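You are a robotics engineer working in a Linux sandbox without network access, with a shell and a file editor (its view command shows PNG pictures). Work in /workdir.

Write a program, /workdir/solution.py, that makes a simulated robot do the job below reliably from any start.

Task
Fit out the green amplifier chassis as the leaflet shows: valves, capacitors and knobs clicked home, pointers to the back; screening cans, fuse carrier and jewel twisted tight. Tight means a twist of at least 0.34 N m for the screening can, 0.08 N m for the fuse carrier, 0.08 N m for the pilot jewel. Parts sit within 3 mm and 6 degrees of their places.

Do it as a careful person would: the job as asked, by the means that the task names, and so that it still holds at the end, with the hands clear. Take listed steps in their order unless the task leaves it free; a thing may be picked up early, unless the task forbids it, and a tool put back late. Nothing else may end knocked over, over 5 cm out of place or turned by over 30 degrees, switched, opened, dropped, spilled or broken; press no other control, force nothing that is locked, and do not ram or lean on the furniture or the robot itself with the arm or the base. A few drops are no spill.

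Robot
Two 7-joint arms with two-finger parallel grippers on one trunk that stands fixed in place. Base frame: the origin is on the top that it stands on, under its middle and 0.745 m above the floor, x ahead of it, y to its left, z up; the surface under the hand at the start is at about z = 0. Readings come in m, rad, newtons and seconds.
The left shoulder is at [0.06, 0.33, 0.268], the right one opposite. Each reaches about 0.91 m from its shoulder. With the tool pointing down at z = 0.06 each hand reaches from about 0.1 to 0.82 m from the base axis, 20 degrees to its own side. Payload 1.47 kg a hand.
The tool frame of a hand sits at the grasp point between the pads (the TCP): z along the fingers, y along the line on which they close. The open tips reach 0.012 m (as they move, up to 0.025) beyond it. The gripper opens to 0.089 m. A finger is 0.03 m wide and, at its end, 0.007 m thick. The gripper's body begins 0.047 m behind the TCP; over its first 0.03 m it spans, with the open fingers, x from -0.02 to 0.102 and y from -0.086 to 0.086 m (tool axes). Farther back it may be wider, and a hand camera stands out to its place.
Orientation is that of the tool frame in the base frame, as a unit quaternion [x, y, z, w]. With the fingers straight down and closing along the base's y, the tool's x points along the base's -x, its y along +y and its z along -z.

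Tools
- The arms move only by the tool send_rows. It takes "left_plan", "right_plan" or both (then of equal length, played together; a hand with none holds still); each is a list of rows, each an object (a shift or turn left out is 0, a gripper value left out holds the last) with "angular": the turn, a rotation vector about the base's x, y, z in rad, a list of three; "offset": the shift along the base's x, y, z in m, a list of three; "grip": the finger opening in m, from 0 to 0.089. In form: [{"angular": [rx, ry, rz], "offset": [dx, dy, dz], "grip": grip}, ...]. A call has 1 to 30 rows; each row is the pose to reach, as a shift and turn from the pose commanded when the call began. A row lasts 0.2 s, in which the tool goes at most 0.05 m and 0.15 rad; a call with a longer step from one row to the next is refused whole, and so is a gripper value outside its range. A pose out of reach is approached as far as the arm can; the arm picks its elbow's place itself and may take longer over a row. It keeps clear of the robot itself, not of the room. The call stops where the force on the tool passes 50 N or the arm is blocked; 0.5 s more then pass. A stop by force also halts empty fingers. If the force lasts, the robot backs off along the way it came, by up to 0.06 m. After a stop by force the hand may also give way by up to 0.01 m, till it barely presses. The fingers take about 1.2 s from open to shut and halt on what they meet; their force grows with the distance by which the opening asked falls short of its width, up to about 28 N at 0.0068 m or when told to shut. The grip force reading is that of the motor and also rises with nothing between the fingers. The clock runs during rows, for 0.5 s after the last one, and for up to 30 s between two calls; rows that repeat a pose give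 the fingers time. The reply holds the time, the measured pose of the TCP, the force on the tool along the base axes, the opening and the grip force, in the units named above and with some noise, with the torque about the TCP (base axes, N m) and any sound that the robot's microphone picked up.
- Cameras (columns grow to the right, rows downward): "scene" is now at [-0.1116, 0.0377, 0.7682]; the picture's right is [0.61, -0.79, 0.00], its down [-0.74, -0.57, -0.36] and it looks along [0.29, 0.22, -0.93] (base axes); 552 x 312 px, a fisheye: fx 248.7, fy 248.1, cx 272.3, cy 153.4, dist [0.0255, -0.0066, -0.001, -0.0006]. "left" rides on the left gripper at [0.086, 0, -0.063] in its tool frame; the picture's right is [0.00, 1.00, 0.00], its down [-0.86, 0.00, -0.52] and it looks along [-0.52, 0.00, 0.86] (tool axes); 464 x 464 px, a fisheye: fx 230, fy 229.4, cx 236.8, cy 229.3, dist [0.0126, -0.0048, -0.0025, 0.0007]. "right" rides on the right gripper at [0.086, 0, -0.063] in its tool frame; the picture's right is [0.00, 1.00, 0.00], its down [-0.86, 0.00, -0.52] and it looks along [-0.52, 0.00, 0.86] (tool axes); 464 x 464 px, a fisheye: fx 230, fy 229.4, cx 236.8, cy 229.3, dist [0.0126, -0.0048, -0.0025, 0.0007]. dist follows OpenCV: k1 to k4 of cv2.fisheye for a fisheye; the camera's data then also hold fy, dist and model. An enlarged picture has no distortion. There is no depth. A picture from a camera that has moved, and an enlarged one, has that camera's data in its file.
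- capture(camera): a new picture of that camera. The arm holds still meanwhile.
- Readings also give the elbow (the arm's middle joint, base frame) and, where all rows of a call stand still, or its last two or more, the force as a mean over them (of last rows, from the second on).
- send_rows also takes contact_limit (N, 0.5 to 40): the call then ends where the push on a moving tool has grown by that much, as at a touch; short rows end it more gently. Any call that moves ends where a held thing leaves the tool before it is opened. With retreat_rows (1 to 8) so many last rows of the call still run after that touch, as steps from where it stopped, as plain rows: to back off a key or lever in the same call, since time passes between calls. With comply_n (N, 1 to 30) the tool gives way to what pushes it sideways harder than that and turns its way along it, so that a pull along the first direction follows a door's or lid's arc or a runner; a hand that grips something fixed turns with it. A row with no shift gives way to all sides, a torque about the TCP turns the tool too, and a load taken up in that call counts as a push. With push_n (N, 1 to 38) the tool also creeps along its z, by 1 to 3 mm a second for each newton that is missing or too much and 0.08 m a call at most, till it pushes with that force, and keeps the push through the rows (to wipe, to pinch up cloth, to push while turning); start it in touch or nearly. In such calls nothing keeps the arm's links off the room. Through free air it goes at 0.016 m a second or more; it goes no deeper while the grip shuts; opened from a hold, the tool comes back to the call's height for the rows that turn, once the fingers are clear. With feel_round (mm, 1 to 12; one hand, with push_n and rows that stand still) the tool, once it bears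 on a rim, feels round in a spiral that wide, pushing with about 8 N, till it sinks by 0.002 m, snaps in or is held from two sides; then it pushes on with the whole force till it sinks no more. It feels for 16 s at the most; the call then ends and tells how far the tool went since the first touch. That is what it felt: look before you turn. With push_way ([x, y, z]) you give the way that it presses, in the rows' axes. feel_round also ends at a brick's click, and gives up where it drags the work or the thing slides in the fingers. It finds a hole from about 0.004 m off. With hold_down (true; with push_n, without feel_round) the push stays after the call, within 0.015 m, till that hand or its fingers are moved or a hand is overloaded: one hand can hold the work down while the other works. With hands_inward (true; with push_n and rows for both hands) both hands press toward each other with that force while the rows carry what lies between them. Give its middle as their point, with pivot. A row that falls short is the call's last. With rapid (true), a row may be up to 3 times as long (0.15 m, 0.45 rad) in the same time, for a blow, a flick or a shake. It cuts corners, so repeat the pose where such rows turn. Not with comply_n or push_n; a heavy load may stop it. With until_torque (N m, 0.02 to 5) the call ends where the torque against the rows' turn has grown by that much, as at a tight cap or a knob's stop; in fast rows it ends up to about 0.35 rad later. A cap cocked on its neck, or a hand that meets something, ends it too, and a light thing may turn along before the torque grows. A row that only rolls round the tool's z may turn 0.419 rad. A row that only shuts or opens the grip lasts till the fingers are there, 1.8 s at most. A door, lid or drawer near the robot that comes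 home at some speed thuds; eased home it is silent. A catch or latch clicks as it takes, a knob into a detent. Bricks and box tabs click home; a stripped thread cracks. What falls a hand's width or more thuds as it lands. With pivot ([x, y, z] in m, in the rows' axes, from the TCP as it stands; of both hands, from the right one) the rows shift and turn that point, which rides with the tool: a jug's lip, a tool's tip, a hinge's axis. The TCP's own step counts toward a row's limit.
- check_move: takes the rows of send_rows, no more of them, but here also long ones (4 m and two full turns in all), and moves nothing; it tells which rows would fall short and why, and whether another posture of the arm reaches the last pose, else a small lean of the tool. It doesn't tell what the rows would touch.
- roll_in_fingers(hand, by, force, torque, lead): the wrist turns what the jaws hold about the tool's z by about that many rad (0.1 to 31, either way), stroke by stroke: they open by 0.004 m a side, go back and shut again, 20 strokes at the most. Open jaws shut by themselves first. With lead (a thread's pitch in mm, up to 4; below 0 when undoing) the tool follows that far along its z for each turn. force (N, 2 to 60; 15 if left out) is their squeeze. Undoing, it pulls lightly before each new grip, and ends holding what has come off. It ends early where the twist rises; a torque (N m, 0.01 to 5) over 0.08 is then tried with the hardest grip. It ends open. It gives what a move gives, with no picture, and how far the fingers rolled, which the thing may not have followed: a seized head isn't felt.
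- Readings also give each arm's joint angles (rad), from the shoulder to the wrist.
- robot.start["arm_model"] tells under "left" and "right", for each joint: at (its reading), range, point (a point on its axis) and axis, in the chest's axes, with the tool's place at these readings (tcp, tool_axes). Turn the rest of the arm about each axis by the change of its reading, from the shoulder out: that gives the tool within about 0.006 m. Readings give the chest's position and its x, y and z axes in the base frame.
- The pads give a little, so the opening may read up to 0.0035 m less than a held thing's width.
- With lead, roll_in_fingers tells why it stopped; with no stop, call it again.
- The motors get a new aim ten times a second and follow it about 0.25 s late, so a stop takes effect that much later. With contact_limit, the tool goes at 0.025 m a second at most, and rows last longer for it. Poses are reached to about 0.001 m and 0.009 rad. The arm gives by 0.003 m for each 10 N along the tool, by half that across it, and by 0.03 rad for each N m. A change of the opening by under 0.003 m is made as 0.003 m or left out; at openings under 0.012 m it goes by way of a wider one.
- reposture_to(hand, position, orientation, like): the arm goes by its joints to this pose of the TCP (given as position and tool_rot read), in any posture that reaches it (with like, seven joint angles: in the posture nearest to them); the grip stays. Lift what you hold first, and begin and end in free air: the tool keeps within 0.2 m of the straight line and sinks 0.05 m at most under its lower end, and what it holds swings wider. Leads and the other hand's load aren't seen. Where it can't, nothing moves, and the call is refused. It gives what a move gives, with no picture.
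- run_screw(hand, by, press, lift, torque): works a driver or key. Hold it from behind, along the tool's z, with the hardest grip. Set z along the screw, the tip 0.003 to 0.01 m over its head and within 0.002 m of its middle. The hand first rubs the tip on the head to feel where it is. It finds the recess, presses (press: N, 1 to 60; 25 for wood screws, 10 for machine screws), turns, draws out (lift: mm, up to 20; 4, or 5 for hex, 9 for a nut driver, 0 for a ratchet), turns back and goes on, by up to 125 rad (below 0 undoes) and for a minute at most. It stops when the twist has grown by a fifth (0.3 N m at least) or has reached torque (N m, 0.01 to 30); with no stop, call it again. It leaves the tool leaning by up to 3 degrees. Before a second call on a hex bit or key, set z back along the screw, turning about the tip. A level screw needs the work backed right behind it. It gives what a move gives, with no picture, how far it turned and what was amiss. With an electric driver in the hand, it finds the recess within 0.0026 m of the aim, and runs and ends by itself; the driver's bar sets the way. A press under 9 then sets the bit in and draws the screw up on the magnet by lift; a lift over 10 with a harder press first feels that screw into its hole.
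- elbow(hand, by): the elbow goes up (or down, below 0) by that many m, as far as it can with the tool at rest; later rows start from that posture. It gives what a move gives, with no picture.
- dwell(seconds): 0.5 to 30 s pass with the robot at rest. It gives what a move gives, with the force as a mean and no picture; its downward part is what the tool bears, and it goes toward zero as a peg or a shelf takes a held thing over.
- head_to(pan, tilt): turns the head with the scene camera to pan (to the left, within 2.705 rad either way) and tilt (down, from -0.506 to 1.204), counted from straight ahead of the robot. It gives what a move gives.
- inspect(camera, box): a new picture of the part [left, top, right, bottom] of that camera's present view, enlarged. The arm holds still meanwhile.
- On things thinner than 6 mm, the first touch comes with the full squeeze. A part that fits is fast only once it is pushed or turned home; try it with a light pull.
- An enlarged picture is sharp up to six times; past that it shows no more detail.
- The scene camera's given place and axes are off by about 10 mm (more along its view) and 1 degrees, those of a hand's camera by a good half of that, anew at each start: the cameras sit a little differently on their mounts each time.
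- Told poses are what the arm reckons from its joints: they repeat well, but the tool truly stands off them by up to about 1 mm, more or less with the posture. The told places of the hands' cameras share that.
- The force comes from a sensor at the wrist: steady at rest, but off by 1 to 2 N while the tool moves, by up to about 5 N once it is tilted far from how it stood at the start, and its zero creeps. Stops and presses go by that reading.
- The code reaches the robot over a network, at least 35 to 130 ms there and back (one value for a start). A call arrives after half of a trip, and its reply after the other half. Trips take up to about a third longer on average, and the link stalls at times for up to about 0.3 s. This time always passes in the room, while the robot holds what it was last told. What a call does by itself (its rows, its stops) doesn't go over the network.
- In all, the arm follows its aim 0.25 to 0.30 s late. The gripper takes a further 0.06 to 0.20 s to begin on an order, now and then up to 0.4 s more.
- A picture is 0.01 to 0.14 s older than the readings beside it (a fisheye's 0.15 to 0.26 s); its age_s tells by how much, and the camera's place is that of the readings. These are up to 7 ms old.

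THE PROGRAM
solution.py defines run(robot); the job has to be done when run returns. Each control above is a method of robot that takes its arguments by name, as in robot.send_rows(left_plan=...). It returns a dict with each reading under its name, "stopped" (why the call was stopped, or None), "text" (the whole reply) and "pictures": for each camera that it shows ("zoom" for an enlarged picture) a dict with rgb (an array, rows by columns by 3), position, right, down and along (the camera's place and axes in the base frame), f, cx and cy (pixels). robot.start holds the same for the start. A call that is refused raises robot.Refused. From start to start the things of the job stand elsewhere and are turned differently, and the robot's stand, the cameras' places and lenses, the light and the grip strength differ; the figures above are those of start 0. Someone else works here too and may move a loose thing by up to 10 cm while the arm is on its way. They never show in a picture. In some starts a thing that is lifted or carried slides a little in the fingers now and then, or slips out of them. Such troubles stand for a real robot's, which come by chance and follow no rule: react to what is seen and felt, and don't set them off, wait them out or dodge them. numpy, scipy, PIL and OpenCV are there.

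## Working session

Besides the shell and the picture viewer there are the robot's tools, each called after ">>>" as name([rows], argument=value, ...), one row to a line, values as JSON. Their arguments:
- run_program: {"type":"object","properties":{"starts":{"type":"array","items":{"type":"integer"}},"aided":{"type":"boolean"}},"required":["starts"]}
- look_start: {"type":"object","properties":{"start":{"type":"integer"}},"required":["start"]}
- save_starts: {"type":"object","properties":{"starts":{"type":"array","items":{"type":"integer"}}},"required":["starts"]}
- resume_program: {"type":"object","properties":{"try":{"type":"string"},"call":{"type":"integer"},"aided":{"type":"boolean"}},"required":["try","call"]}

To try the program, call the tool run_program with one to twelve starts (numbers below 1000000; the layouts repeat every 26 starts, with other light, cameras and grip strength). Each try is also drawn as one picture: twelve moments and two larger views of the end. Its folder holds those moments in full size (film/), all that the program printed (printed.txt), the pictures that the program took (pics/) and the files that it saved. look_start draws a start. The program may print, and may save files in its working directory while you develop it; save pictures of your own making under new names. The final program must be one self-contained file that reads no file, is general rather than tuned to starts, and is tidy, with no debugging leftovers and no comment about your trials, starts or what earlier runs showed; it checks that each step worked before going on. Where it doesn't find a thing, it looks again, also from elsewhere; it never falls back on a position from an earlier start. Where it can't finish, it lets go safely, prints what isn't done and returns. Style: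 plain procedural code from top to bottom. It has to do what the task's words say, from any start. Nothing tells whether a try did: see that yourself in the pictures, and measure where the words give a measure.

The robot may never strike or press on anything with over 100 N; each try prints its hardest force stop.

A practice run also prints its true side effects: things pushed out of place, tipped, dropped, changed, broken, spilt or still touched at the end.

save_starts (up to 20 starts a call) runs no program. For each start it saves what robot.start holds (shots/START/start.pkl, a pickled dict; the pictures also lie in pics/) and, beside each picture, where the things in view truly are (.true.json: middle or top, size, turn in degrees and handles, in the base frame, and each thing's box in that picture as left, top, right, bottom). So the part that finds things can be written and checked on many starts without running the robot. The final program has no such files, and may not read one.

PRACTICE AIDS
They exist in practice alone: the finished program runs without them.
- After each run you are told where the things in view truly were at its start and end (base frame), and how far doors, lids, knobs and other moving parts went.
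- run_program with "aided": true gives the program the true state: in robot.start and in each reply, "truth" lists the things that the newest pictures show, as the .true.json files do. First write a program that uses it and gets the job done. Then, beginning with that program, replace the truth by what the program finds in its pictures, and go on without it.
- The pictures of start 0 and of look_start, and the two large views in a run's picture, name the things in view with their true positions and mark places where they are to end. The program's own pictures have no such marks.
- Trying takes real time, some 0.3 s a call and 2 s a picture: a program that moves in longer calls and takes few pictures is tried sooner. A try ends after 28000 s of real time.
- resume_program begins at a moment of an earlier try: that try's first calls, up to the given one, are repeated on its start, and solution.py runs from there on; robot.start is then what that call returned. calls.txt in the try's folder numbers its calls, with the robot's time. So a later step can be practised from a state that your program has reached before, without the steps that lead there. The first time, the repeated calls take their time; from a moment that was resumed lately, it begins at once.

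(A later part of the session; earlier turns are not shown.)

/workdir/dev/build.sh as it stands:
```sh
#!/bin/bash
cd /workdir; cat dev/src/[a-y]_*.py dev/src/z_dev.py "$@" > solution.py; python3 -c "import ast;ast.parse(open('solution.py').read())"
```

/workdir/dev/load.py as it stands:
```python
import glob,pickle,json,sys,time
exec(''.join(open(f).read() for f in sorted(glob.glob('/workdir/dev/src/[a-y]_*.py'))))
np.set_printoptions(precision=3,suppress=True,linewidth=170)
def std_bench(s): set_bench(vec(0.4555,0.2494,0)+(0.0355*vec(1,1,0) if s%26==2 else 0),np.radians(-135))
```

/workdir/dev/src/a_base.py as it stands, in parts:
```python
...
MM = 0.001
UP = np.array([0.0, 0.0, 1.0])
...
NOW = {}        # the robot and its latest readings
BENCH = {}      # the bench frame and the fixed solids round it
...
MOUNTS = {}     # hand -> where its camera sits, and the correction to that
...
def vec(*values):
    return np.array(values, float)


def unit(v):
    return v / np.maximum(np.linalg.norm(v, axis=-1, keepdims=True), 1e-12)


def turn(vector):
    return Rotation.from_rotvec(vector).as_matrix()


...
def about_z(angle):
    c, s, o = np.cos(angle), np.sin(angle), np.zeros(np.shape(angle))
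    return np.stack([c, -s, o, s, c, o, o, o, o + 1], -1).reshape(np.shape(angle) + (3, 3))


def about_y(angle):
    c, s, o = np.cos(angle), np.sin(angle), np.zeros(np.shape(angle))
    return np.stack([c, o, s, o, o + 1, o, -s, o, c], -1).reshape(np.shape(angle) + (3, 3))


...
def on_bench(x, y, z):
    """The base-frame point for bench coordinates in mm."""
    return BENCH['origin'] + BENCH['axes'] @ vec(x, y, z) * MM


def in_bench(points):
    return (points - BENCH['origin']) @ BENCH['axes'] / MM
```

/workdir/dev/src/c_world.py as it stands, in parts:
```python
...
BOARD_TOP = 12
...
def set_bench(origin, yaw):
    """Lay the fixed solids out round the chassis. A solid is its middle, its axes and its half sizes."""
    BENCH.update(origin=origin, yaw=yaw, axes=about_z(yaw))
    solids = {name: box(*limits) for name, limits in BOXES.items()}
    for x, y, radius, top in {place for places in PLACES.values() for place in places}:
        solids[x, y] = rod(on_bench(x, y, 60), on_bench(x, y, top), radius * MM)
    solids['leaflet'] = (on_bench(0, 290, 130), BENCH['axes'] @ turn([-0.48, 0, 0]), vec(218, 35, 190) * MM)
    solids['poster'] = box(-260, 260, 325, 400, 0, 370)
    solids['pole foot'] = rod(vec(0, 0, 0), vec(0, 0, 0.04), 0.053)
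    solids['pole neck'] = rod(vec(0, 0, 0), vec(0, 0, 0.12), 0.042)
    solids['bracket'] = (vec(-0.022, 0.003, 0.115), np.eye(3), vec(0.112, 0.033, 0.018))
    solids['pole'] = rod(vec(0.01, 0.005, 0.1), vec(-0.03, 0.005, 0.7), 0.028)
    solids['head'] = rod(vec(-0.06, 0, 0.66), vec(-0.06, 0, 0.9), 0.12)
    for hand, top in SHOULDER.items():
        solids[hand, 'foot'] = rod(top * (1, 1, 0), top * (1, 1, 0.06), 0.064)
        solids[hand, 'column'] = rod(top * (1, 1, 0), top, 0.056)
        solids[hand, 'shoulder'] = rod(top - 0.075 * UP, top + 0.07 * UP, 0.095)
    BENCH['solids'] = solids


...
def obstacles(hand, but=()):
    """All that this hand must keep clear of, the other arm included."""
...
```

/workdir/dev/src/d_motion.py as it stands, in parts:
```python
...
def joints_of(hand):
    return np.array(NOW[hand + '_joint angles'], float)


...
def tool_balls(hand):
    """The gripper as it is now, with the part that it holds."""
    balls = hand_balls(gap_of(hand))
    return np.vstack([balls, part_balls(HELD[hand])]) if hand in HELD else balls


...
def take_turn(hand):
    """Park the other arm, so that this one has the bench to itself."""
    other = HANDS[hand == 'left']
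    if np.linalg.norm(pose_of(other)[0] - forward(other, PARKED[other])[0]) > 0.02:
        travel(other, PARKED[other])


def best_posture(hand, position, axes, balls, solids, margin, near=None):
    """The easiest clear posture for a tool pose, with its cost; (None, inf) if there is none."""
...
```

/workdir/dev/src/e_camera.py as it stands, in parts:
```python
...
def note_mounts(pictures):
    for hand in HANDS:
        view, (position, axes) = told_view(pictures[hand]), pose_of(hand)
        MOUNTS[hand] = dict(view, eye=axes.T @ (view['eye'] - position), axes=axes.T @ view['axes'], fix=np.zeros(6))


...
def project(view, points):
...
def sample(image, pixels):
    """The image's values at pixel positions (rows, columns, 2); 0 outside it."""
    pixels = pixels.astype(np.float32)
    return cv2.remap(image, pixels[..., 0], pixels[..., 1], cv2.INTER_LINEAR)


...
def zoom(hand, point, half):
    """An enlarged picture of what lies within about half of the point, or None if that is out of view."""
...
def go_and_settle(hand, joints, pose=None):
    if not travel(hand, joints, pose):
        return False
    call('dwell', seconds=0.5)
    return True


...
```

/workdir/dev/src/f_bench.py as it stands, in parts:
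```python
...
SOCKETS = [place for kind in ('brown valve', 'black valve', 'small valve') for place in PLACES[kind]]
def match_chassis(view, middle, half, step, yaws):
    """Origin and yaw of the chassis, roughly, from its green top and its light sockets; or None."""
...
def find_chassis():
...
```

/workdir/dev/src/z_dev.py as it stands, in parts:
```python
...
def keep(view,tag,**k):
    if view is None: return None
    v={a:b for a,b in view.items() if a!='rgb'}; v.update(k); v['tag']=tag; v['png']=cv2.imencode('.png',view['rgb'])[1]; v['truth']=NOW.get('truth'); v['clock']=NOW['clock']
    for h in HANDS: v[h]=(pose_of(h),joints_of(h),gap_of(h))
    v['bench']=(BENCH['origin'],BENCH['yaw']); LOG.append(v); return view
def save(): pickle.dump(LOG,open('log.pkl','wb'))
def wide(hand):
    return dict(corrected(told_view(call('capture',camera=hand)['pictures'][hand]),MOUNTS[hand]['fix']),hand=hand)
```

>>> run_program(starts=[10], aided=true)

```text
start 10: the program ran to its end; ended at 108 s after 123 calls; force stops 0; side effects: none; picture: runs/018_start10/film.png
truly, at the start (base frame, m): brown-footed valve middle [0.844, 0.254, 0.016], turned -43.0 degrees; black-footed valve middle [0.658, 0.459, 0.06], turned -135.0 degrees; black-footed valve middle [0.504, 0.644, 0.016], turned -101.0 degrees; small glass valve middle [0.66, 0.361, 0.049], turned -135.0 degrees; screening can middle [0.563, 0.152, 0.021], turned -85.0 degrees; small glass valve middle [0.61, 0.411, 0.049], turned -135.0 degrees; screening can middle [0.423, -0.023, 0.015], turned -8.0 degrees; small glass valve middle [0.561, 0.46, 0.049], turned -135.0 degrees; screening can middle [0.106, 0.182, 0.015], turned 6.0 degrees; tall can capacitor middle [0.766, 0.454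, 0.03], turned -176.0 degrees; tall can capacitor middle [0.683, 0.54, 0.047], turned -135.0 degrees; pointer knob middle [0.316, 0.088, 0.023], turned -134.0 degrees; pointer knob middle [0.224, -0.04, 0.023], turned 53.0 degrees; pointer knob middle [0.165, -0.049, 0.009], turned 165.0 degrees; pointer knob middle [0.327, 0.32, 0.023], turned 88.0 degrees; fuse carrier middle [0.126, 0.059, 0.024], turned -32.0 degrees
truly, at the end (base frame, m): brown-footed valve middle [0.844, 0.254, 0.016], turned -43.0 degrees; black-footed valve middle [0.658, 0.459, 0.06], turned -135.0 degrees; black-footed valve middle [0.504, 0.644, 0.016], turned -101.0 degrees; small glass valve middle [0.66, 0.361, 0.049], turned -135.0 degrees; screening can middle [0.563, 0.152, 0.021], turned -85.0 degrees; small glass valve middle [0.61, 0.411, 0.049], turned -135.0 degrees; screening can middle [0.423, -0.023, 0.015], turned -8.0 degrees; small glass valve middle [0.561, 0.46, 0.049], turned -135.0 degrees; screening can middle [0.106, 0.182, 0.015], turned 6.0 degrees; tall can capacitor middle [0.766, 0.454, 0.03], turned -176.0 degrees; tall can capacitor middle [0.683, 0.54, 0.047], turned -135.0 degrees; pointer knob middle [0.316, 0.088, 0.023], turned -134.0 degrees; pointer knob middle [0.224, -0.04, 0.023], turned 53.0 degrees; pointer knob middle [0.165, -0.049, 0.009], turned 165.0 degrees; pointer knob middle [0.327, 0.32, 0.023], turned 88.0 degrees; fuse carrier middle [0.126, 0.059, 0.024], turned -32.0 degrees
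  0.3] 
  swing left dq 0.37 dt 1.4 err 0.03 [ 0.6 -0.5  0.2] 
  swing left dq 0.76 dt 1.8 err 0.04 [-0.6 -2.2  0.1] 
  swing left dq 1.48 dt 2.8 err 0.03 [ 0.  -0.2 -0.2] 
  swing left dq 1.15 dt 2.2 err 0.01 [-0.2  0.1 -0.4] 
  swing left dq 1.41 dt 2.5 err 0.02 [ 0.2  0.4 -0.3] 
  swing left dq 1.15 dt 2.1 err 0.05 [ 0.  -0.5 -0.1] 
  swing left dq 0.73 dt 1.8 err 0.01 [ 0.3 -0.8  0.4] 
left True [456.746 250.778   0.35 ] -135.0576315683183 [ 1.139  1.563 -1.381] [ 0.388 -0.516  0.728] 33.1
  swing left dq 2.81 dt 4.2 err 0.02 [-0.4 -0.1  0.1] 
survey -400 -130 True [-398. -129.  377.] [-0.433  0.253 -0.019  1.538 -0.01   1.227  0.096] cpu 5.6
  swing left dq 0.51 dt 1.8 err 0.01 [-0.2 -0.4 -0.5] 
survey -420 140 True [-327.  103.  363.] [-0.035  0.356  0.     1.583 -0.208  0.846  0.609] cpu 3.1
  swing left dq 1.01 dt 2.4 err 0.01 [-0.4  0.1  0.5] 
survey -150 -210 True [-149. -210.  377.] [-0.339 -0.66  -0.07   2.431 -0.061  1.246  0.164] cpu 4.1
  swing left dq 0.89 dt 2.2 err 0.03 [ 0.4 -1.5 -0. ] 
survey -150 160 True [-149.  161.  377.] [ 0.374  0.227 -0.133  1.567 -0.056  1.264  0.805] cpu 4.8
  swing left dq 0.51 dt 1.8 err 0.12 [-0.5 -0.  -0.2] 
survey 100 160 True [102. 161. 377.] [ 0.648 -0.024  0.089  1.864 -0.12   1.272  1.316] cpu 3.8
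  swing left dq 1.28 dt 2.6 err 0.00 [-0.4 -0.3  0.3] 
survey 130 -190 True [ 129. -189.  377.] [ 0.445 -0.77   0.047  2.445 -0.03   1.566  2.594] cpu 3.0
  swing left dq 1.35 dt 2.7 err 0.02 [-0.3 -0.8  0.2] 
survey 340 100 True [341. 100. 377.] [ 0.873 -0.246  0.351  2.079 -0.03   1.257  1.248] cpu 3.8
  swing left dq 0.33 dt 1.6 err 0.04 [ 0.  -0.   0.5] 
survey 350 -130 True [313. -38. 362.] [ 1.122 -0.581  0.113  2.304  0.152  1.571  1.23 ] cpu 2.7
  swing left dq 0.98 dt 3.5 err 0.05 [-0.3 -0.  -0.4] 
  swing left dq 1.94 dt 2.8 err 0.08 [-0.7  0.4 -0.4] 
  swing left dq 1.15 dt 2.3 err 0.05 [ 0.4  0.2 -0.1] 
  swing left dq 1.07 dt 2.1 err 0.01 [-0.2  0.3 -0.1] 
  swing left dq 0.78 dt 1.8 err 0.04 [ 0.2  1.3 -0.2] 
  swing left dq 1.66 dt 2.8 err 0.04 [-0.6  0.1 -0.2] 
  swing left dq 0.75 dt 1.8 err 0.00 [-0.5 -0.3 -0.4] 
  swing left dq 3.20 dt 4.5 err 0.06 [-0.1  0.1 -0.1] 
  swing left dq 1.62 dt 2.7 err 0.01 [-0.  -0.2  0.3] 
  swing left dq 1.20 dt 2.2 err 0.02 [ 0.2  0.1 -0.5] 
  swing left dq 1.11 dt 2.0 err 0.10 [-0.5 -0.1  0.1] 
  swing left dq 1.61 dt 2.7 err 0.06 [-0.1 -0.4  0.1] 
  swing left dq 2.03 dt 3.9 err 0.01 [-0.2 -1.5 -0.1] 
  swing left dq 0.36 dt 1.2 err 0.01 [-0.3 -0.5 -0.4]
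```

```bash
cd /workdir; head -16 runs/018_start10/printed.txt; cat >> dev/load.py <<'EOF'
def load(run):
    L=pickle.load(open(glob.glob(f'/workdir/runs/{run}*')[0]+'/log.pkl','rb'))
    for v in L:
        if 'png' in v: v['rgb']=cv2.imdecode(v['png'],1)
    return L
def montage(ims,cols,out='/workdir/dev/v.png',scale=1):
    ims=[cv2.resize(np.ascontiguousarray(i),None,fx=scale,fy=scale,interpolation=cv2.INTER_AREA) if scale!=1 else i for i in ims]
    h=max(i.shape[0] for i in ims); w=max(i.shape[1] for i in ims); M=np.zeros((-(-len(ims)//cols)*h,cols*w,3),np.uint8)
    for k,i in enumerate(ims): r,c=divmod(k,cols); M[r*h:r*h+i.shape[0],c*w:c*w+i.shape[1]]=i if i.ndim==3 else i[...,None]
    cv2.imwrite(out,M[:,:,::-1])
def draw_solid(im,v,solid,col=(255,255,0)):
    m,ax,h=solid
    if len(h)==3:
        import itertools
        for a in range(3):
            for s in itertools.product((1,-1),repeat=2):
                P=np.zeros((12,3)); P[:,a]=np.linspace(-1,1,12); P[:,[i for i in range(3) if i!=a]]=s; P=m+(P*h)@ax.T
                if ((P-v['eye'])@v['axes'][:,2]>0.02).all(): cv2.polylines(im,[(project(v,P)*16).astype(np.int32)],False,col,1,cv2.LINE_AA,4)
    else:
        t=np.linspace(0,6.3,40)
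        for s in (1,-1):
            P=m+np.c_[h[0]*np.cos(t),h[0]*np.sin(t),s*h[1]+0*t]@ax.T
            if ((P-v['eye'])@v['axes'][:,2]>0.02).all(): cv2.polylines(im,[(project(v,P)*16).astype(np.int32)],False,col,1,cv2.LINE_AA,4)
EOF
cat > /tmp/t.py <<'EOF'
exec(open('/workdir/dev/load.py').read())
L=load('018'); set_bench(*L[0]['bench']); ims=[]
for v in L:
    if v['tag'] not in('wide','tile'):
        im=v['rgb'].copy()
        for n,s in BENCH['solids'].items():
            if n not in('back wall','side wall','cabinet','head'): draw_solid(im,v,s)
        ims.append(im)
montage(ims,4,scale=0.9)
EOF
python3 /tmp/t.py
```

```text
True [0.482 0.252 0.   ] -135.0
  swing left dq 1.29 dt 3.3 err 0.05 [-0.9  0.1  0. ] 
  swing right dq 1.65 dt 4.0 err 0.07 [-0.2 -0.   0.1] 
right False [456. 260.   0.] -134.0 [0. 0. 0.] [0. 0. 0.] 9.6
  swing right dq 1.19 dt 2.5 err 0.01 [-0.1  0.2  0.3] 
  swing left dq 0.37 dt 1.4 err 0.03 [ 0.6 -0.5  0.2] 
  swing left dq 0.76 dt 1.8 err 0.04 [-0.6 -2.2  0.1] 
  swing left dq 1.48 dt 2.8 err 0.03 [ 0.  -0.2 -0.2] 
  swing left dq 1.15 dt 2.2 err 0.01 [-0.2  0.1 -0.4] 
  swing left dq 1.41 dt 2.5 err 0.02 [ 0.2  0.4 -0.3] 
  swing left dq 1.15 dt 2.1 err 0.05 [ 0.  -0.5 -0.1] 
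  swing left dq 0.73 dt 1.8 err 0.01 [ 0.3 -0.8  0.4] 
left True [456.746 250.778   0.35 ] -135.0576315683183 [ 1.139  1.563 -1.381] [ 0.388 -0.516  0.728] 33.1
  swing left dq 2.81 dt 4.2 err 0.02 [-0.4 -0.1  0.1] 
survey -400 -130 True [-398. -129.  377.] [-0.433  0.253 -0.019  1.538 -0.01   1.227  0.096] cpu 5.6
  swing left dq 0.51 dt 1.8 err 0.01 [-0.2 -0.4 -0.5] 
```

View /workdir/dev/v.png

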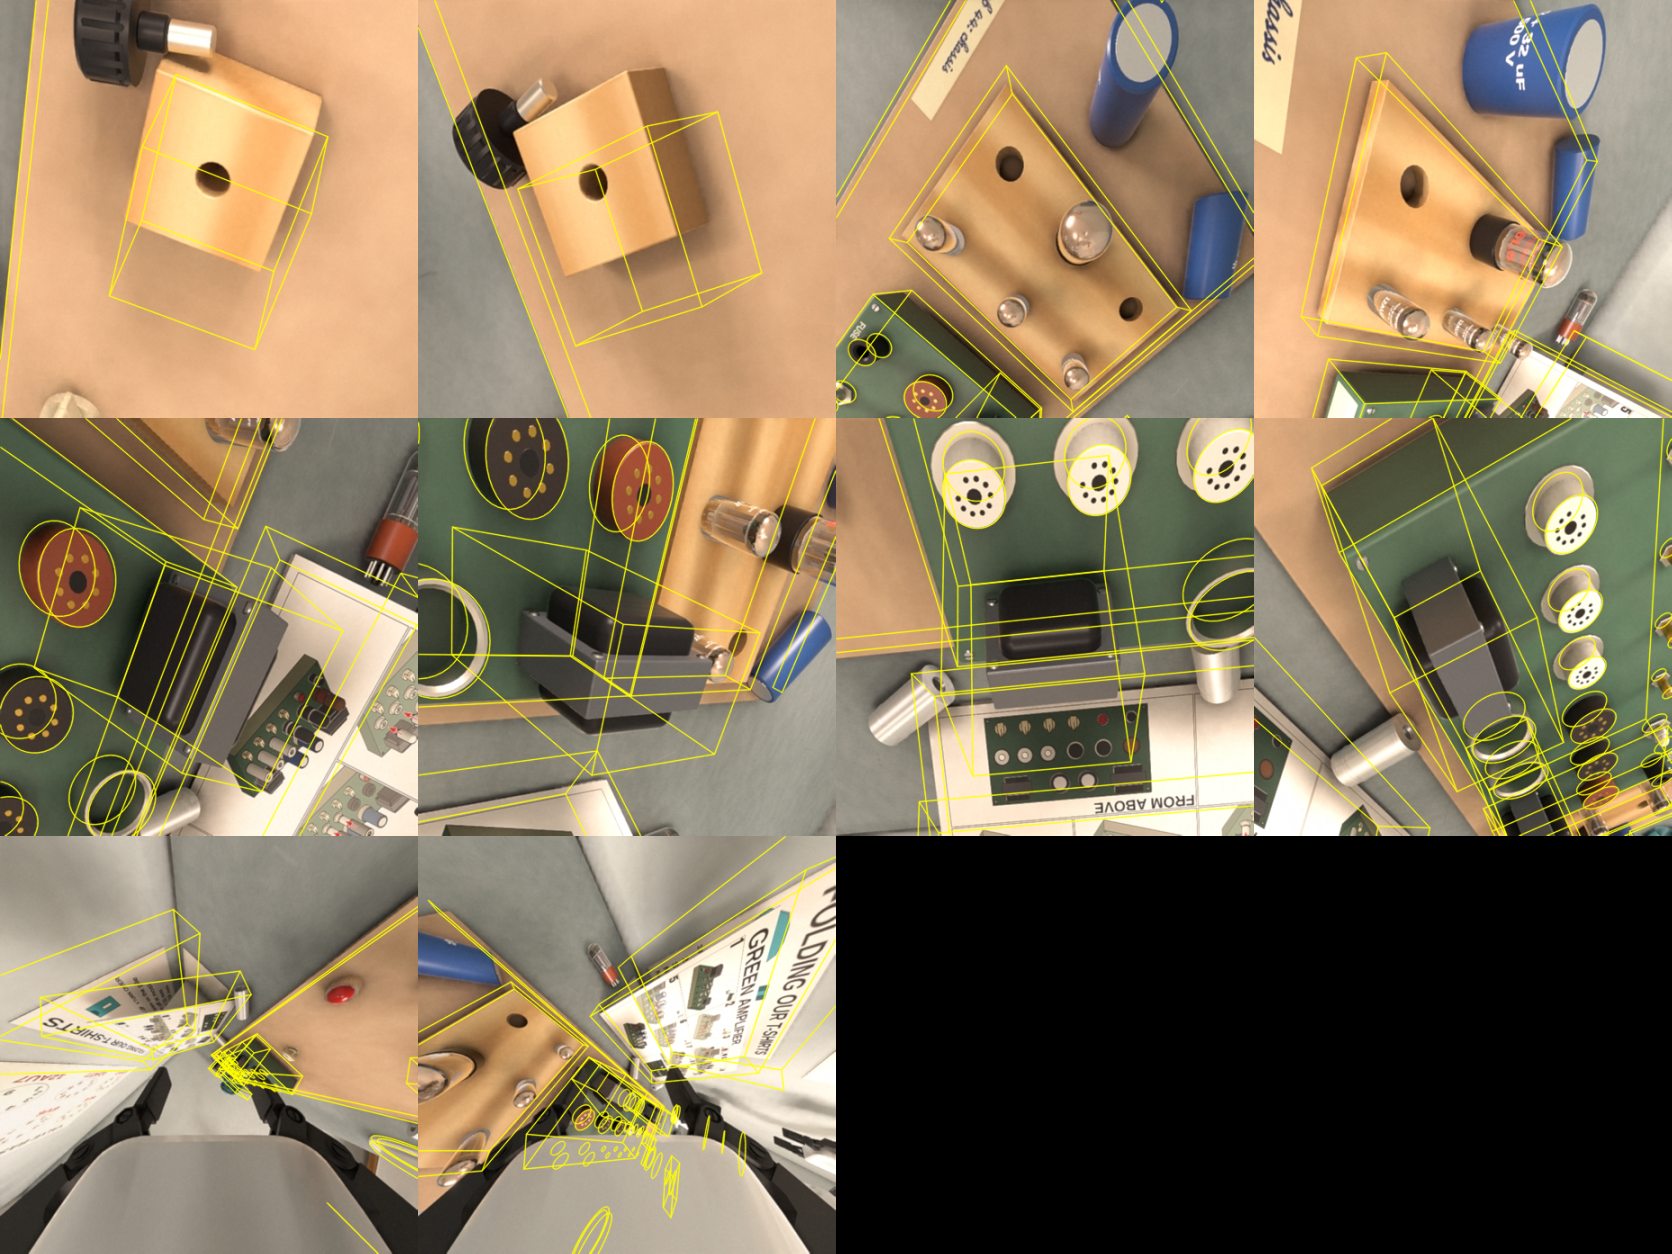

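```bash
cd /workdir; cat >> dev/load.py <<'EOF'
def ray(v,uv):
    x=(uv[0]-v['cx'])/v['f']; y=(uv[1]-v['cy'])/v.get('fy',v['f']) if v.get('model') else (uv[1]-v['cy'])/v['f']
    if v.get('model'):
        td=np.hypot(x,y); t=td
        for _ in range(8): t=td/np.polyval([*v['dist'][::-1],1],t*t)
        return v['axes']@vec(np.sin(t)*x/td,np.sin(t)*y/td,np.cos(t))
    return v['axes']@unit(vec(x,y,1))
def tri(*obs):
    M=np.zeros((3,3)); b=np.zeros(3)
    for v,uv in obs: d=ray(v,uv); Q=np.eye(3)-np.outer(d,d); M+=Q; b+=Q@v['eye']
    P=np.linalg.solve(M,b); return in_bench(P).round(1),round(1000*max(np.linalg.norm(np.cross(P-v['eye'],ray(v,uv))) for v,uv in obs),1)
def onz(v,uv,z):
    d=ray(v,uv); return in_bench(v['eye']+d*(z*MM+BENCH['origin'][2]-v['eye'][2])/d[2]).round(1)
def plane(v,P0,ex,ey,xr,yr,res,tick=20):
    xs=np.arange(xr[0],xr[1],res); ys=np.arange(yr[1],yr[0],-res); X,Y=np.meshgrid(xs,ys)
    P=BENCH['origin']+((vec(*P0)+X[...,None]*vec(*ex)+Y[...,None]*vec(*ey))*MM)@BENCH['axes'].T
    im=sample(v['rgb'],project(v,P)).copy()
    for x in np.arange(np.ceil(xr[0]/tick)*tick,xr[1],tick):
        c=int((x-xr[0])/res); cv2.putText(im,'%d'%x,(c+2,12),0,0.36,(255,255,0))
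        for y in np.arange(np.ceil(yr[0]/tick)*tick,yr[1],tick):
            r=int((yr[1]-y)/res); cv2.circle(im,(c,r),1,(255,255,0),-1)
            if x<xr[0]+tick: cv2.putText(im,'%d'%y,(2,r-2),0,0.36,(255,255,0))
    return im
EOF
cat > /tmp/t.py <<'EOF'
exec(open('/workdir/dev/load.py').read())
L=load('018'); set_bench(*L[0]['bench']); V=[v for v in L if v['tag'] not in('wide','tile')]
def m(u,v): k=int(v//418)*4+int(u//418); return V[k],vec(u%418,v%418)/0.9
for a,b in [((158,68),(513,130)),((303,127),(628,70)),((260,271),(670,238)),((125,220),(566,277)),((213,178),(594,184)),((1012,93),(1384,80)),((905,235),(1324,308)),((1009,163),(1414,186))]: print(tri(m(*a),m(*b)))
print([onz(*m(*a),27) for a in [(1177,307),(1072,395),(1130,307)]])
W=[v for v in L if v['tag']=='wide']
ims=[plane(W[0],(0,0,12),(1,0,0),(0,1,0),(-560,-240),(-300,20),0.8,40),plane(W[3],(0,0,0),(1,0,0),(0,1,0),(-320,0),(60,380),0.8,40),plane(W[4],(0,0,0),(1,0,0),(0,1,0),(40,360),(60,380),0.8,40),plane(W[7],(0,0,12),(1,0,0),(0,1,0),(160,480),(-190,130),0.8,40)]
ims+=[plane(V[4],(0,40,0),(1,0,0),(0,0,1),(-180,-60),(40,160),0.3,10),plane(V[5],(-88,0,0),(0,1,0),(0,0,1),(0,120),(40,160),0.3,10),plane(V[6],(0,43,0),(1,0,0),(0,0,1),(50,170),(40,160),0.3,10),plane(V[7],(138,0,0),(0,1,0),(0,0,1),(0,120),(40,160),0.3,10)]
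montage(ims,4)
EOF
python3 /tmp/t.py
```

```text
(array([363. , -94.4,  31.7]), np.float64(0.2))
(array([325.9, -93.8,  28.5]), np.float64(1.1))
(array([324.5, -54.8,  32.8]), np.float64(0.7))
(array([363.1, -54.4,  31.5]), np.float64(0.1))
(array([343.8, -74. ,  30.8]), np.float64(0.1))
(array([-321.7, -102.9,   18.5]), np.float64(0.1))
(array([-201.7, -105.6,   20.3]), np.float64(3.3))
(array([-290.7,  -76.2,   27. ]), np.float64(0.3))
[array([-319.9,   90.6,   27. ]), array([-200.8,   87.8,   27. ]), array([-291.5,   62.5,   27. ])]
```

View /workdir/dev/v.png

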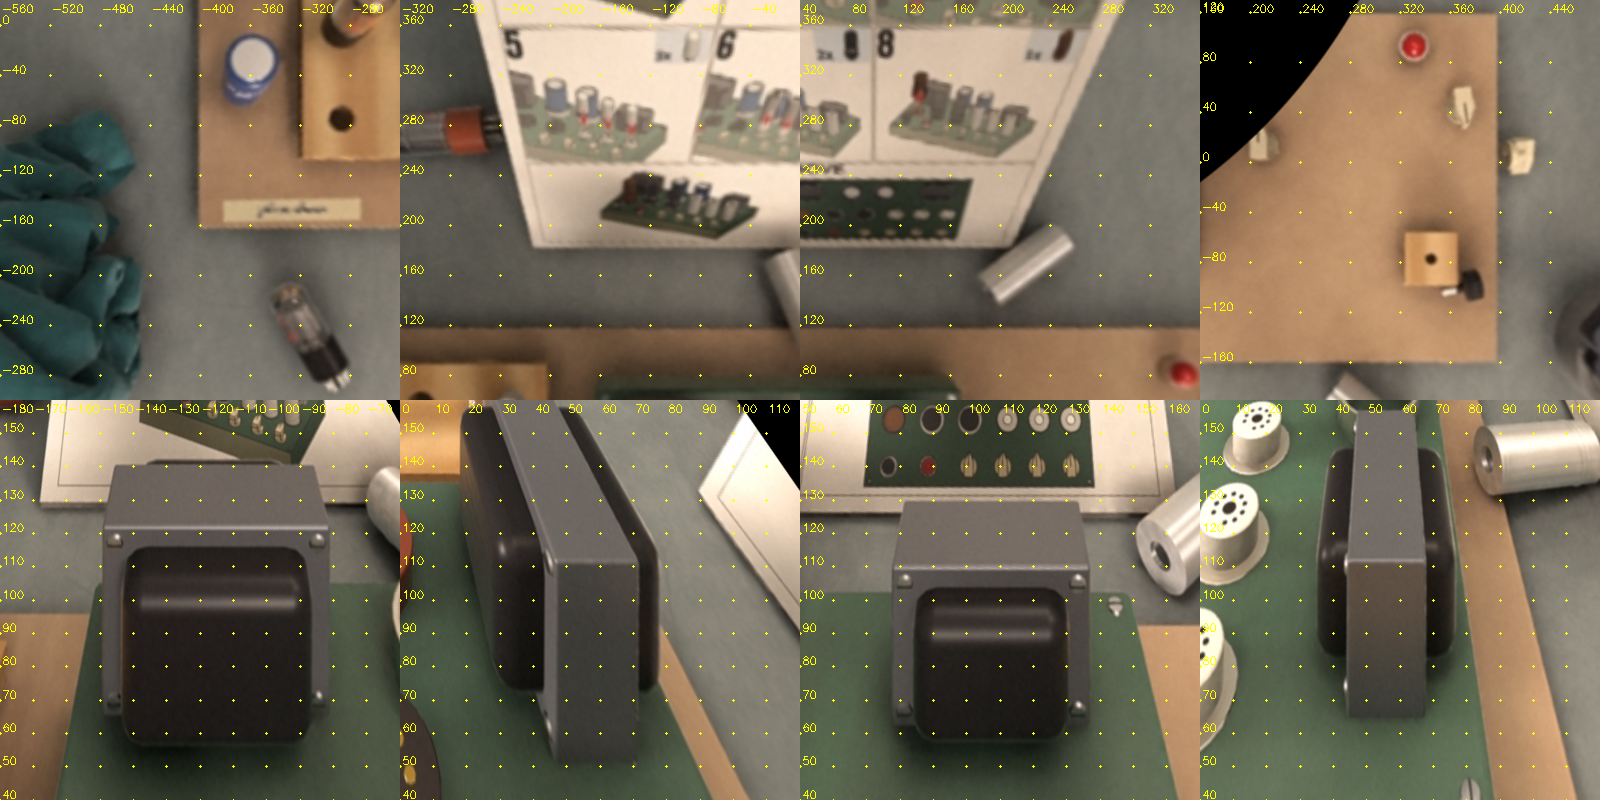

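```bash
cd /workdir; python3 - <<'EOF'
s=open('dev/src/c_world.py').read()
a=s.index("    'board'"); b=s.index("    'back wall'")
s=s[:a]+'''    'board': (-401, 400, -160, 120, 0, BOARD_TOP),
    'chassis': (-160, 160, -85, 85, 0, 62),
    'transformer': (-151, -80, 28, 83, 0, 124),
    'choke': (76, 138, 32, 79, 0, 112),
    'rack': (-322, -200, -105, 92, 0, 27),
    'block': (324, 365, -95, -53, 0, 32),
    'cloth': (-700, -446, -380, -64, 0, 60),
'''+s[b:]
s=s.replace("(on_bench(0, 290, 130), BENCH['axes'] @ turn([-0.48, 0, 0]), vec(218, 35, 190) * MM)","(on_bench(0, 288, 122), BENCH['axes'] @ turn([-0.48, 0, 0]), vec(213, 40, 190) * MM)")
open('dev/src/c_world.py','w').write(s)
EOF
cat > dev/e14.py <<'EOF'
def part_solids(part): return []
def holding(hand): return True
VERB=False
def run(robot):
    NOW.update(robot.start,robot=robot); note_mounts(robot.start['pictures'])
    print(find_chassis(),BENCH['origin'],np.degrees(BENCH['yaw']))
    hand='left'; take_turn(hand); first=True
    for yaw, lean, height, x, y in ((1.6,0.1,0.3,0,-10),(1.6,0,0.14,-70,-40),(1.6,0,0.14,85,-40),(0.1,0,0.15,100,-20),(0.1,0,0.15,-30,-20),(-1.5,0,0.15,-70,10),(-1.5,0,0.15,85,10),(-1.5,0,0.28,0,0),(-3.0,0,0.15,40,-20),(-3.0,0,0.15,-110,-20),(-3.0,0.5,0.24,-130,-20),(1.6,-0.6,0.2,60,60),(0.8,0.5,0.22,100,80),(-1.5,0.5,0.2,-40,-100),(0.1,0.0,0.28,0,-20)):
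        axes = about_z(BENCH['yaw'] + yaw) @ about_y(np.pi - lean)
        position = on_bench(x, y, 76) + height * UP - axes @ MOUNTS[hand]['eye']
        joints, _ = best_posture(hand, position, axes, tool_balls(hand), obstacles(hand), 0.012, joints_of(hand))
        if joints is None or not go_and_settle(hand, joints): print('skip',yaw,lean,height); continue
        if first:
            found = match_chassis(wide(hand), BENCH['origin'], 0.27, 0.002, BENCH['yaw'] + np.radians(np.arange(-6, 7))); set_bench(*found); first=False
        for group in (SOCKETS[:3], SOCKETS[3:]):
            keep(zoom(hand, on_bench(np.mean([place[0] for place in group]), -8, 76), 0.08),'cal')
    save()
EOF
dev/build.sh dev/e14.py
```

```text
(no output)
```

>>> run_program(starts=[10,8,3,5], aided=true)

```text
start 10: the program ran to its end; ended at 59 s after 57 calls; force stops 0; side effects: none; picture: runs/019_start10/film.png
truly, at the start (base frame, m): brown-footed valve middle [0.844, 0.254, 0.016], turned -43.0 degrees; black-footed valve middle [0.658, 0.459, 0.06], turned -135.0 degrees; black-footed valve middle [0.504, 0.644, 0.016], turned -101.0 degrees; small glass valve middle [0.66, 0.361, 0.049], turned -135.0 degrees; screening can middle [0.563, 0.152, 0.021], turned -85.0 degrees; small glass valve middle [0.61, 0.411, 0.049], turned -135.0 degrees; screening can middle [0.423, -0.023, 0.015], turned -8.0 degrees; small glass valve middle [0.561, 0.46, 0.049], turned -135.0 degrees; screening can middle [0.106, 0.182, 0.015], turned 6.0 degrees; tall can capacitor middle [0.766, 0.454, 0.03], turned -176.0 degrees; tall can capacitor middle [0.683, 0.54, 0.047], turned -135.0 degrees; pointer knob middle [0.316, 0.088, 0.023], turned -134.0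 degrees; pointer knob middle [0.224, -0.04, 0.023], turned 53.0 degrees; pointer knob middle [0.165, -0.049, 0.009], turned 165.0 degrees; pointer knob middle [0.327, 0.32, 0.023], turned 88.0 degrees; fuse carrier middle [0.126, 0.059, 0.024], turned -32.0 degrees
truly, at the end (base frame, m): brown-footed valve middle [0.844, 0.254, 0.016], turned -43.0 degrees; black-footed valve middle [0.658, 0.459, 0.06], turned -135.0 degrees; black-footed valve middle [0.504, 0.644, 0.016], turned -101.0 degrees; small glass valve middle [0.66, 0.361, 0.049], turned -135.0 degrees; screening can middle [0.563, 0.152, 0.021], turned -85.0 degrees; small glass valve middle [0.61, 0.411, 0.049], turned -135.0 degrees; screening can middle [0.423, -0.023, 0.015], turned -8.0 degrees; small glass valve middle [0.561, 0.46, 0.049], turned -135.0 degrees; screening can middle [0.106, 0.182, 0.015], turned 6.0 degrees; tall can capacitor middle [0.766, 0.454, 0.03], turned -176.0 degrees; tall can capacitor middle [0.683, 0.54, 0.047], turned -135.0 degrees; pointer knob middle [0.316, 0.088, 0.023], turned -134.0 degrees; pointer knob middle [0.224, -0.04, 0.023], turned 53.0 degrees; pointer knob middle [0.165, -0.049, 0.009], turned 165.0 degrees; pointer knob middle [0.327, 0.32, 0.023], turned 88.0 degrees; fuse carrier middle [0.126, 0.059, 0.024], turned -32.0 degrees
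True [0.482 0.252 0.   ] -135.0
  swing left dq 0.47 dt 2.1 err 0.36 [ 0.2  0.6 -0.1] 
  swing left dq 2.96 dt 4.3 err 0.14 [ 0.3 -0.3 -0.1]

start 8: the program ran to its end; ended at 56 s after 57 calls; force stops 0; side effects: none; picture: runs/019_start8/film.png
truly, at the start (base frame, m): brown-footed valve middle [0.741, 0.455, 0.028], turned 50.0 degrees; black-footed valve middle [0.5, 0.552, 0.022], turned 84.0 degrees; black-footed valve middle [0.372, 0.481, 0.016], turned -17.0 degrees; small glass valve middle [0.66, 0.361, 0.049], turned -135.0 degrees; screening can middle [0.424, -0.008, 0.015], turned -27.0 degrees; small glass valve middle [0.61, 0.411, 0.049], turned -135.0 degrees; screening can middle [0.296, 0.097, 0.047], turned -135.0 degrees; small glass valve middle [0.561, 0.46, 0.049], turned -135.0 degrees; screening can middle [0.153, 0.233, 0.015], turned 139.0 degrees; tall can capacitor middle [0.676, 0.516, 0.03], turned -129.0 degrees; tall can capacitor middle [0.872, 0.594, 0.018], turned 67.0 degrees; pointer knob middle [0.327, 0.049, 0.023], turned 40.0 degrees; pointer knob middle [0.322, -0.004, 0.023], turned -131.0 degrees; pointer knob middle [0.181, 0.026, 0.023], turned -39.0 degrees; pointer knob middle [0.124, 0.177, 0.011], turned 108.0 degrees; fuse carrier middle [0.105, 0.09, 0.024], turned 73.0 degrees
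truly, at the end (base frame, m): brown-footed valve middle [0.741, 0.455, 0.028], turned 50.0 degrees; black-footed valve middle [0.5, 0.552, 0.022], turned 84.0 degrees; black-footed valve middle [0.372, 0.481, 0.016], turned -17.0 degrees; small glass valve middle [0.66, 0.361, 0.049], turned -135.0 degrees; screening can middle [0.424, -0.008, 0.015], turned -27.0 degrees; small glass valve middle [0.61, 0.411, 0.049], turned -135.0 degrees; screening can middle [0.296, 0.097, 0.047], turned -135.0 degrees; small glass valve middle [0.561, 0.46, 0.049], turned -135.0 degrees; screening can middle [0.153, 0.233, 0.015], turned 139.0 degrees; tall can capacitor middle [0.676, 0.516, 0.03], turned -129.0 degrees; tall can capacitor middle [0.872, 0.594, 0.018], turned 67.0 degrees; pointer knob middle [0.327, 0.049, 0.023], turned 40.0 degrees; pointer knob middle [0.322, -0.004, 0.023], turned -131.0 degrees; pointer knob middle [0.181, 0.026, 0.023], turned -39.0 degrees; pointer knob middle [0.124, 0.177, 0.011], turned 108.0 degrees; fuse carrier middle [0.105, 0.09, 0.024], turned 73.0 degrees
True [0.434 0.252 0.   ] -135.0
  swing left dq 1.61 dt 2.5 err 0.12 [ 0.3  0.3 -0. ]

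start 3: the program ran to its end; ended at 61 s after 57 calls; force stops 0; side effects: none; picture: runs/019_start3/film.png
truly, at the start (base frame, m): brown-footed valve middle [0.872, 0.532, 0.016], turned -142.0 degrees; black-footed valve middle [0.658, 0.459, 0.06], turned -135.0 degrees; black-footed valve middle [0.462, 0.51, 0.023], turned 97.0 degrees; small glass valve middle [0.66, 0.361, 0.049], turned -135.0 degrees; screening can middle [0.531, 0.109, 0.015], turned -76.0 degrees; small glass valve middle [0.61, 0.411, 0.049], turned -135.0 degrees; screening can middle [0.33, -0.03, 0.027], turned -69.0 degrees; small glass valve middle [0.561, 0.46, 0.049], turned -135.0 degrees; screening can middle [0.209, 0.327, 0.015], turned -21.0 degrees; tall can capacitor middle [0.818, 0.236, 0.018], turned -63.0 degrees; tall can capacitor middle [0.717, 0.587, 0.025], turned 58.0 degrees; pointer knob middle [0.214, -0.091, 0.011], turned 30.0 degrees; pointer knob middle [0.275, -0.071, 0.023], turned -135.0 degrees; pointer knob middle [0.225, 0.079, 0.023], turned -127.0 degrees; pointer knob middle [0.099, 0.178, 0.011], turned 14.0 degrees; fuse carrier middle [0.252, 0.47, 0.012], turned -72.0 degrees
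truly, at the end (base frame, m): brown-footed valve middle [0.872, 0.532, 0.016], turned -142.0 degrees; black-footed valve middle [0.658, 0.459, 0.06], turned -135.0 degrees; black-footed valve middle [0.462, 0.51, 0.023], turned 97.0 degrees; small glass valve middle [0.66, 0.361, 0.049], turned -135.0 degrees; screening can middle [0.531, 0.109, 0.015], turned -76.0 degrees; small glass valve middle [0.61, 0.411, 0.049], turned -135.0 degrees; screening can middle [0.33, -0.03, 0.027], turned -69.0 degrees; small glass valve middle [0.561, 0.46, 0.049], turned -135.0 degrees; screening can middle [0.209, 0.327, 0.015], turned -21.0 degrees; tall can capacitor middle [0.818, 0.236, 0.018], turned -63.0 degrees; tall can capacitor middle [0.717, 0.587, 0.025], turned 58.0 degrees; pointer knob middle [0.214, -0.091, 0.011], turned 30.0 degrees; pointer knob middle [0.275, -0.071, 0.023], turned -135.0 degrees; pointer knob middle [0.225, 0.079, 0.023], turned -127.0 degrees; pointer knob middle [0.099, 0.178, 0.011], turned 14.0 degrees; pilot jewel middle [0.203, -0.035, 0.024], turned -152.0 degrees
True [0.47  0.272 0.   ] -135.0
  swing left dq 0.84 dt 2.6 err 0.26 [ 0.2 -0.1 -0.2]

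start 5: the program ran to its end; ended at 59 s after 57 calls; force stops 0; side effects: none; picture: runs/019_start5/film.png
truly, at the start (base frame, m): brown-footed valve middle [0.739, 0.463, 0.028], turned 44.0 degrees; black-footed valve middle [0.393, 0.393, 0.028], turned 14.0 degrees; black-footed valve middle [0.442, 0.453, 0.027], turned 107.0 degrees; small glass valve middle [0.66, 0.361, 0.049], turned -135.0 degrees; screening can middle [0.545, 0.117, 0.014], turned 87.0 degrees; small glass valve middle [0.61, 0.411, 0.049], turned -135.0 degrees; screening can middle [0.339, 0.082, 0.027], turned -16.0 degrees; small glass valve middle [0.561, 0.46, 0.049], turned -135.0 degrees; screening can middle [0.256, 0.212, 0.027], turned -68.0 degrees; tall can capacitor middle [0.84, 0.456, 0.018], turned -71.0 degrees; tall can capacitor middle [0.719, 0.542, 0.029], turned 69.0 degrees; pointer knob middle [0.236, 0.045, 0.023], turned -143.0 degrees; pointer knob middle [0.196, -0.043, 0.023], turned -81.0 degrees; pointer knob middle [0.142, -0.019, 0.011], turned -130.0 degrees; pointer knob middle [0.066, 0.116, 0.009], turned 100.0 degrees; fuse carrier middle [0.242, 0.311, 0.012], turned -134.0 degrees
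truly, at the end (base frame, m): brown-footed valve middle [0.739, 0.463, 0.028], turned 44.0 degrees; black-footed valve middle [0.393, 0.393, 0.028], turned 14.0 degrees; black-footed valve middle [0.442, 0.453, 0.027], turned 107.0 degrees; small glass valve middle [0.66, 0.361, 0.049], turned -135.0 degrees; screening can middle [0.545, 0.117, 0.014], turned 87.0 degrees; small glass valve middle [0.61, 0.411, 0.049], turned -135.0 degrees; screening can middle [0.339, 0.082, 0.027], turned -16.0 degrees; small glass valve middle [0.561, 0.46, 0.049], turned -135.0 degrees; screening can middle [0.256, 0.212, 0.027], turned -68.0 degrees; tall can capacitor middle [0.84, 0.456, 0.018], turned -71.0 degrees; tall can capacitor middle [0.719, 0.542, 0.029], turned 69.0 degrees; pointer knob middle [0.236, 0.045, 0.023], turned -143.0 degrees; pointer knob middle [0.196, -0.043, 0.023], turned -81.0 degrees; pointer knob middle [0.142, -0.019, 0.011], turned -130.0 degrees; pointer knob middle [0.066, 0.116, 0.009], turned 100.0 degrees; fuse carrier middle [0.242, 0.311, 0.012], turned -134.0 degrees
True [0.454 0.26  0.   ] -135.0
  swing left dq 0.35 dt 1.6 err 0.12 [-0.6 -0.  -0.2] 
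  swing left dq 3.01 dt 4.3 err 0.17 [-0.2  0.  -0.2]
```

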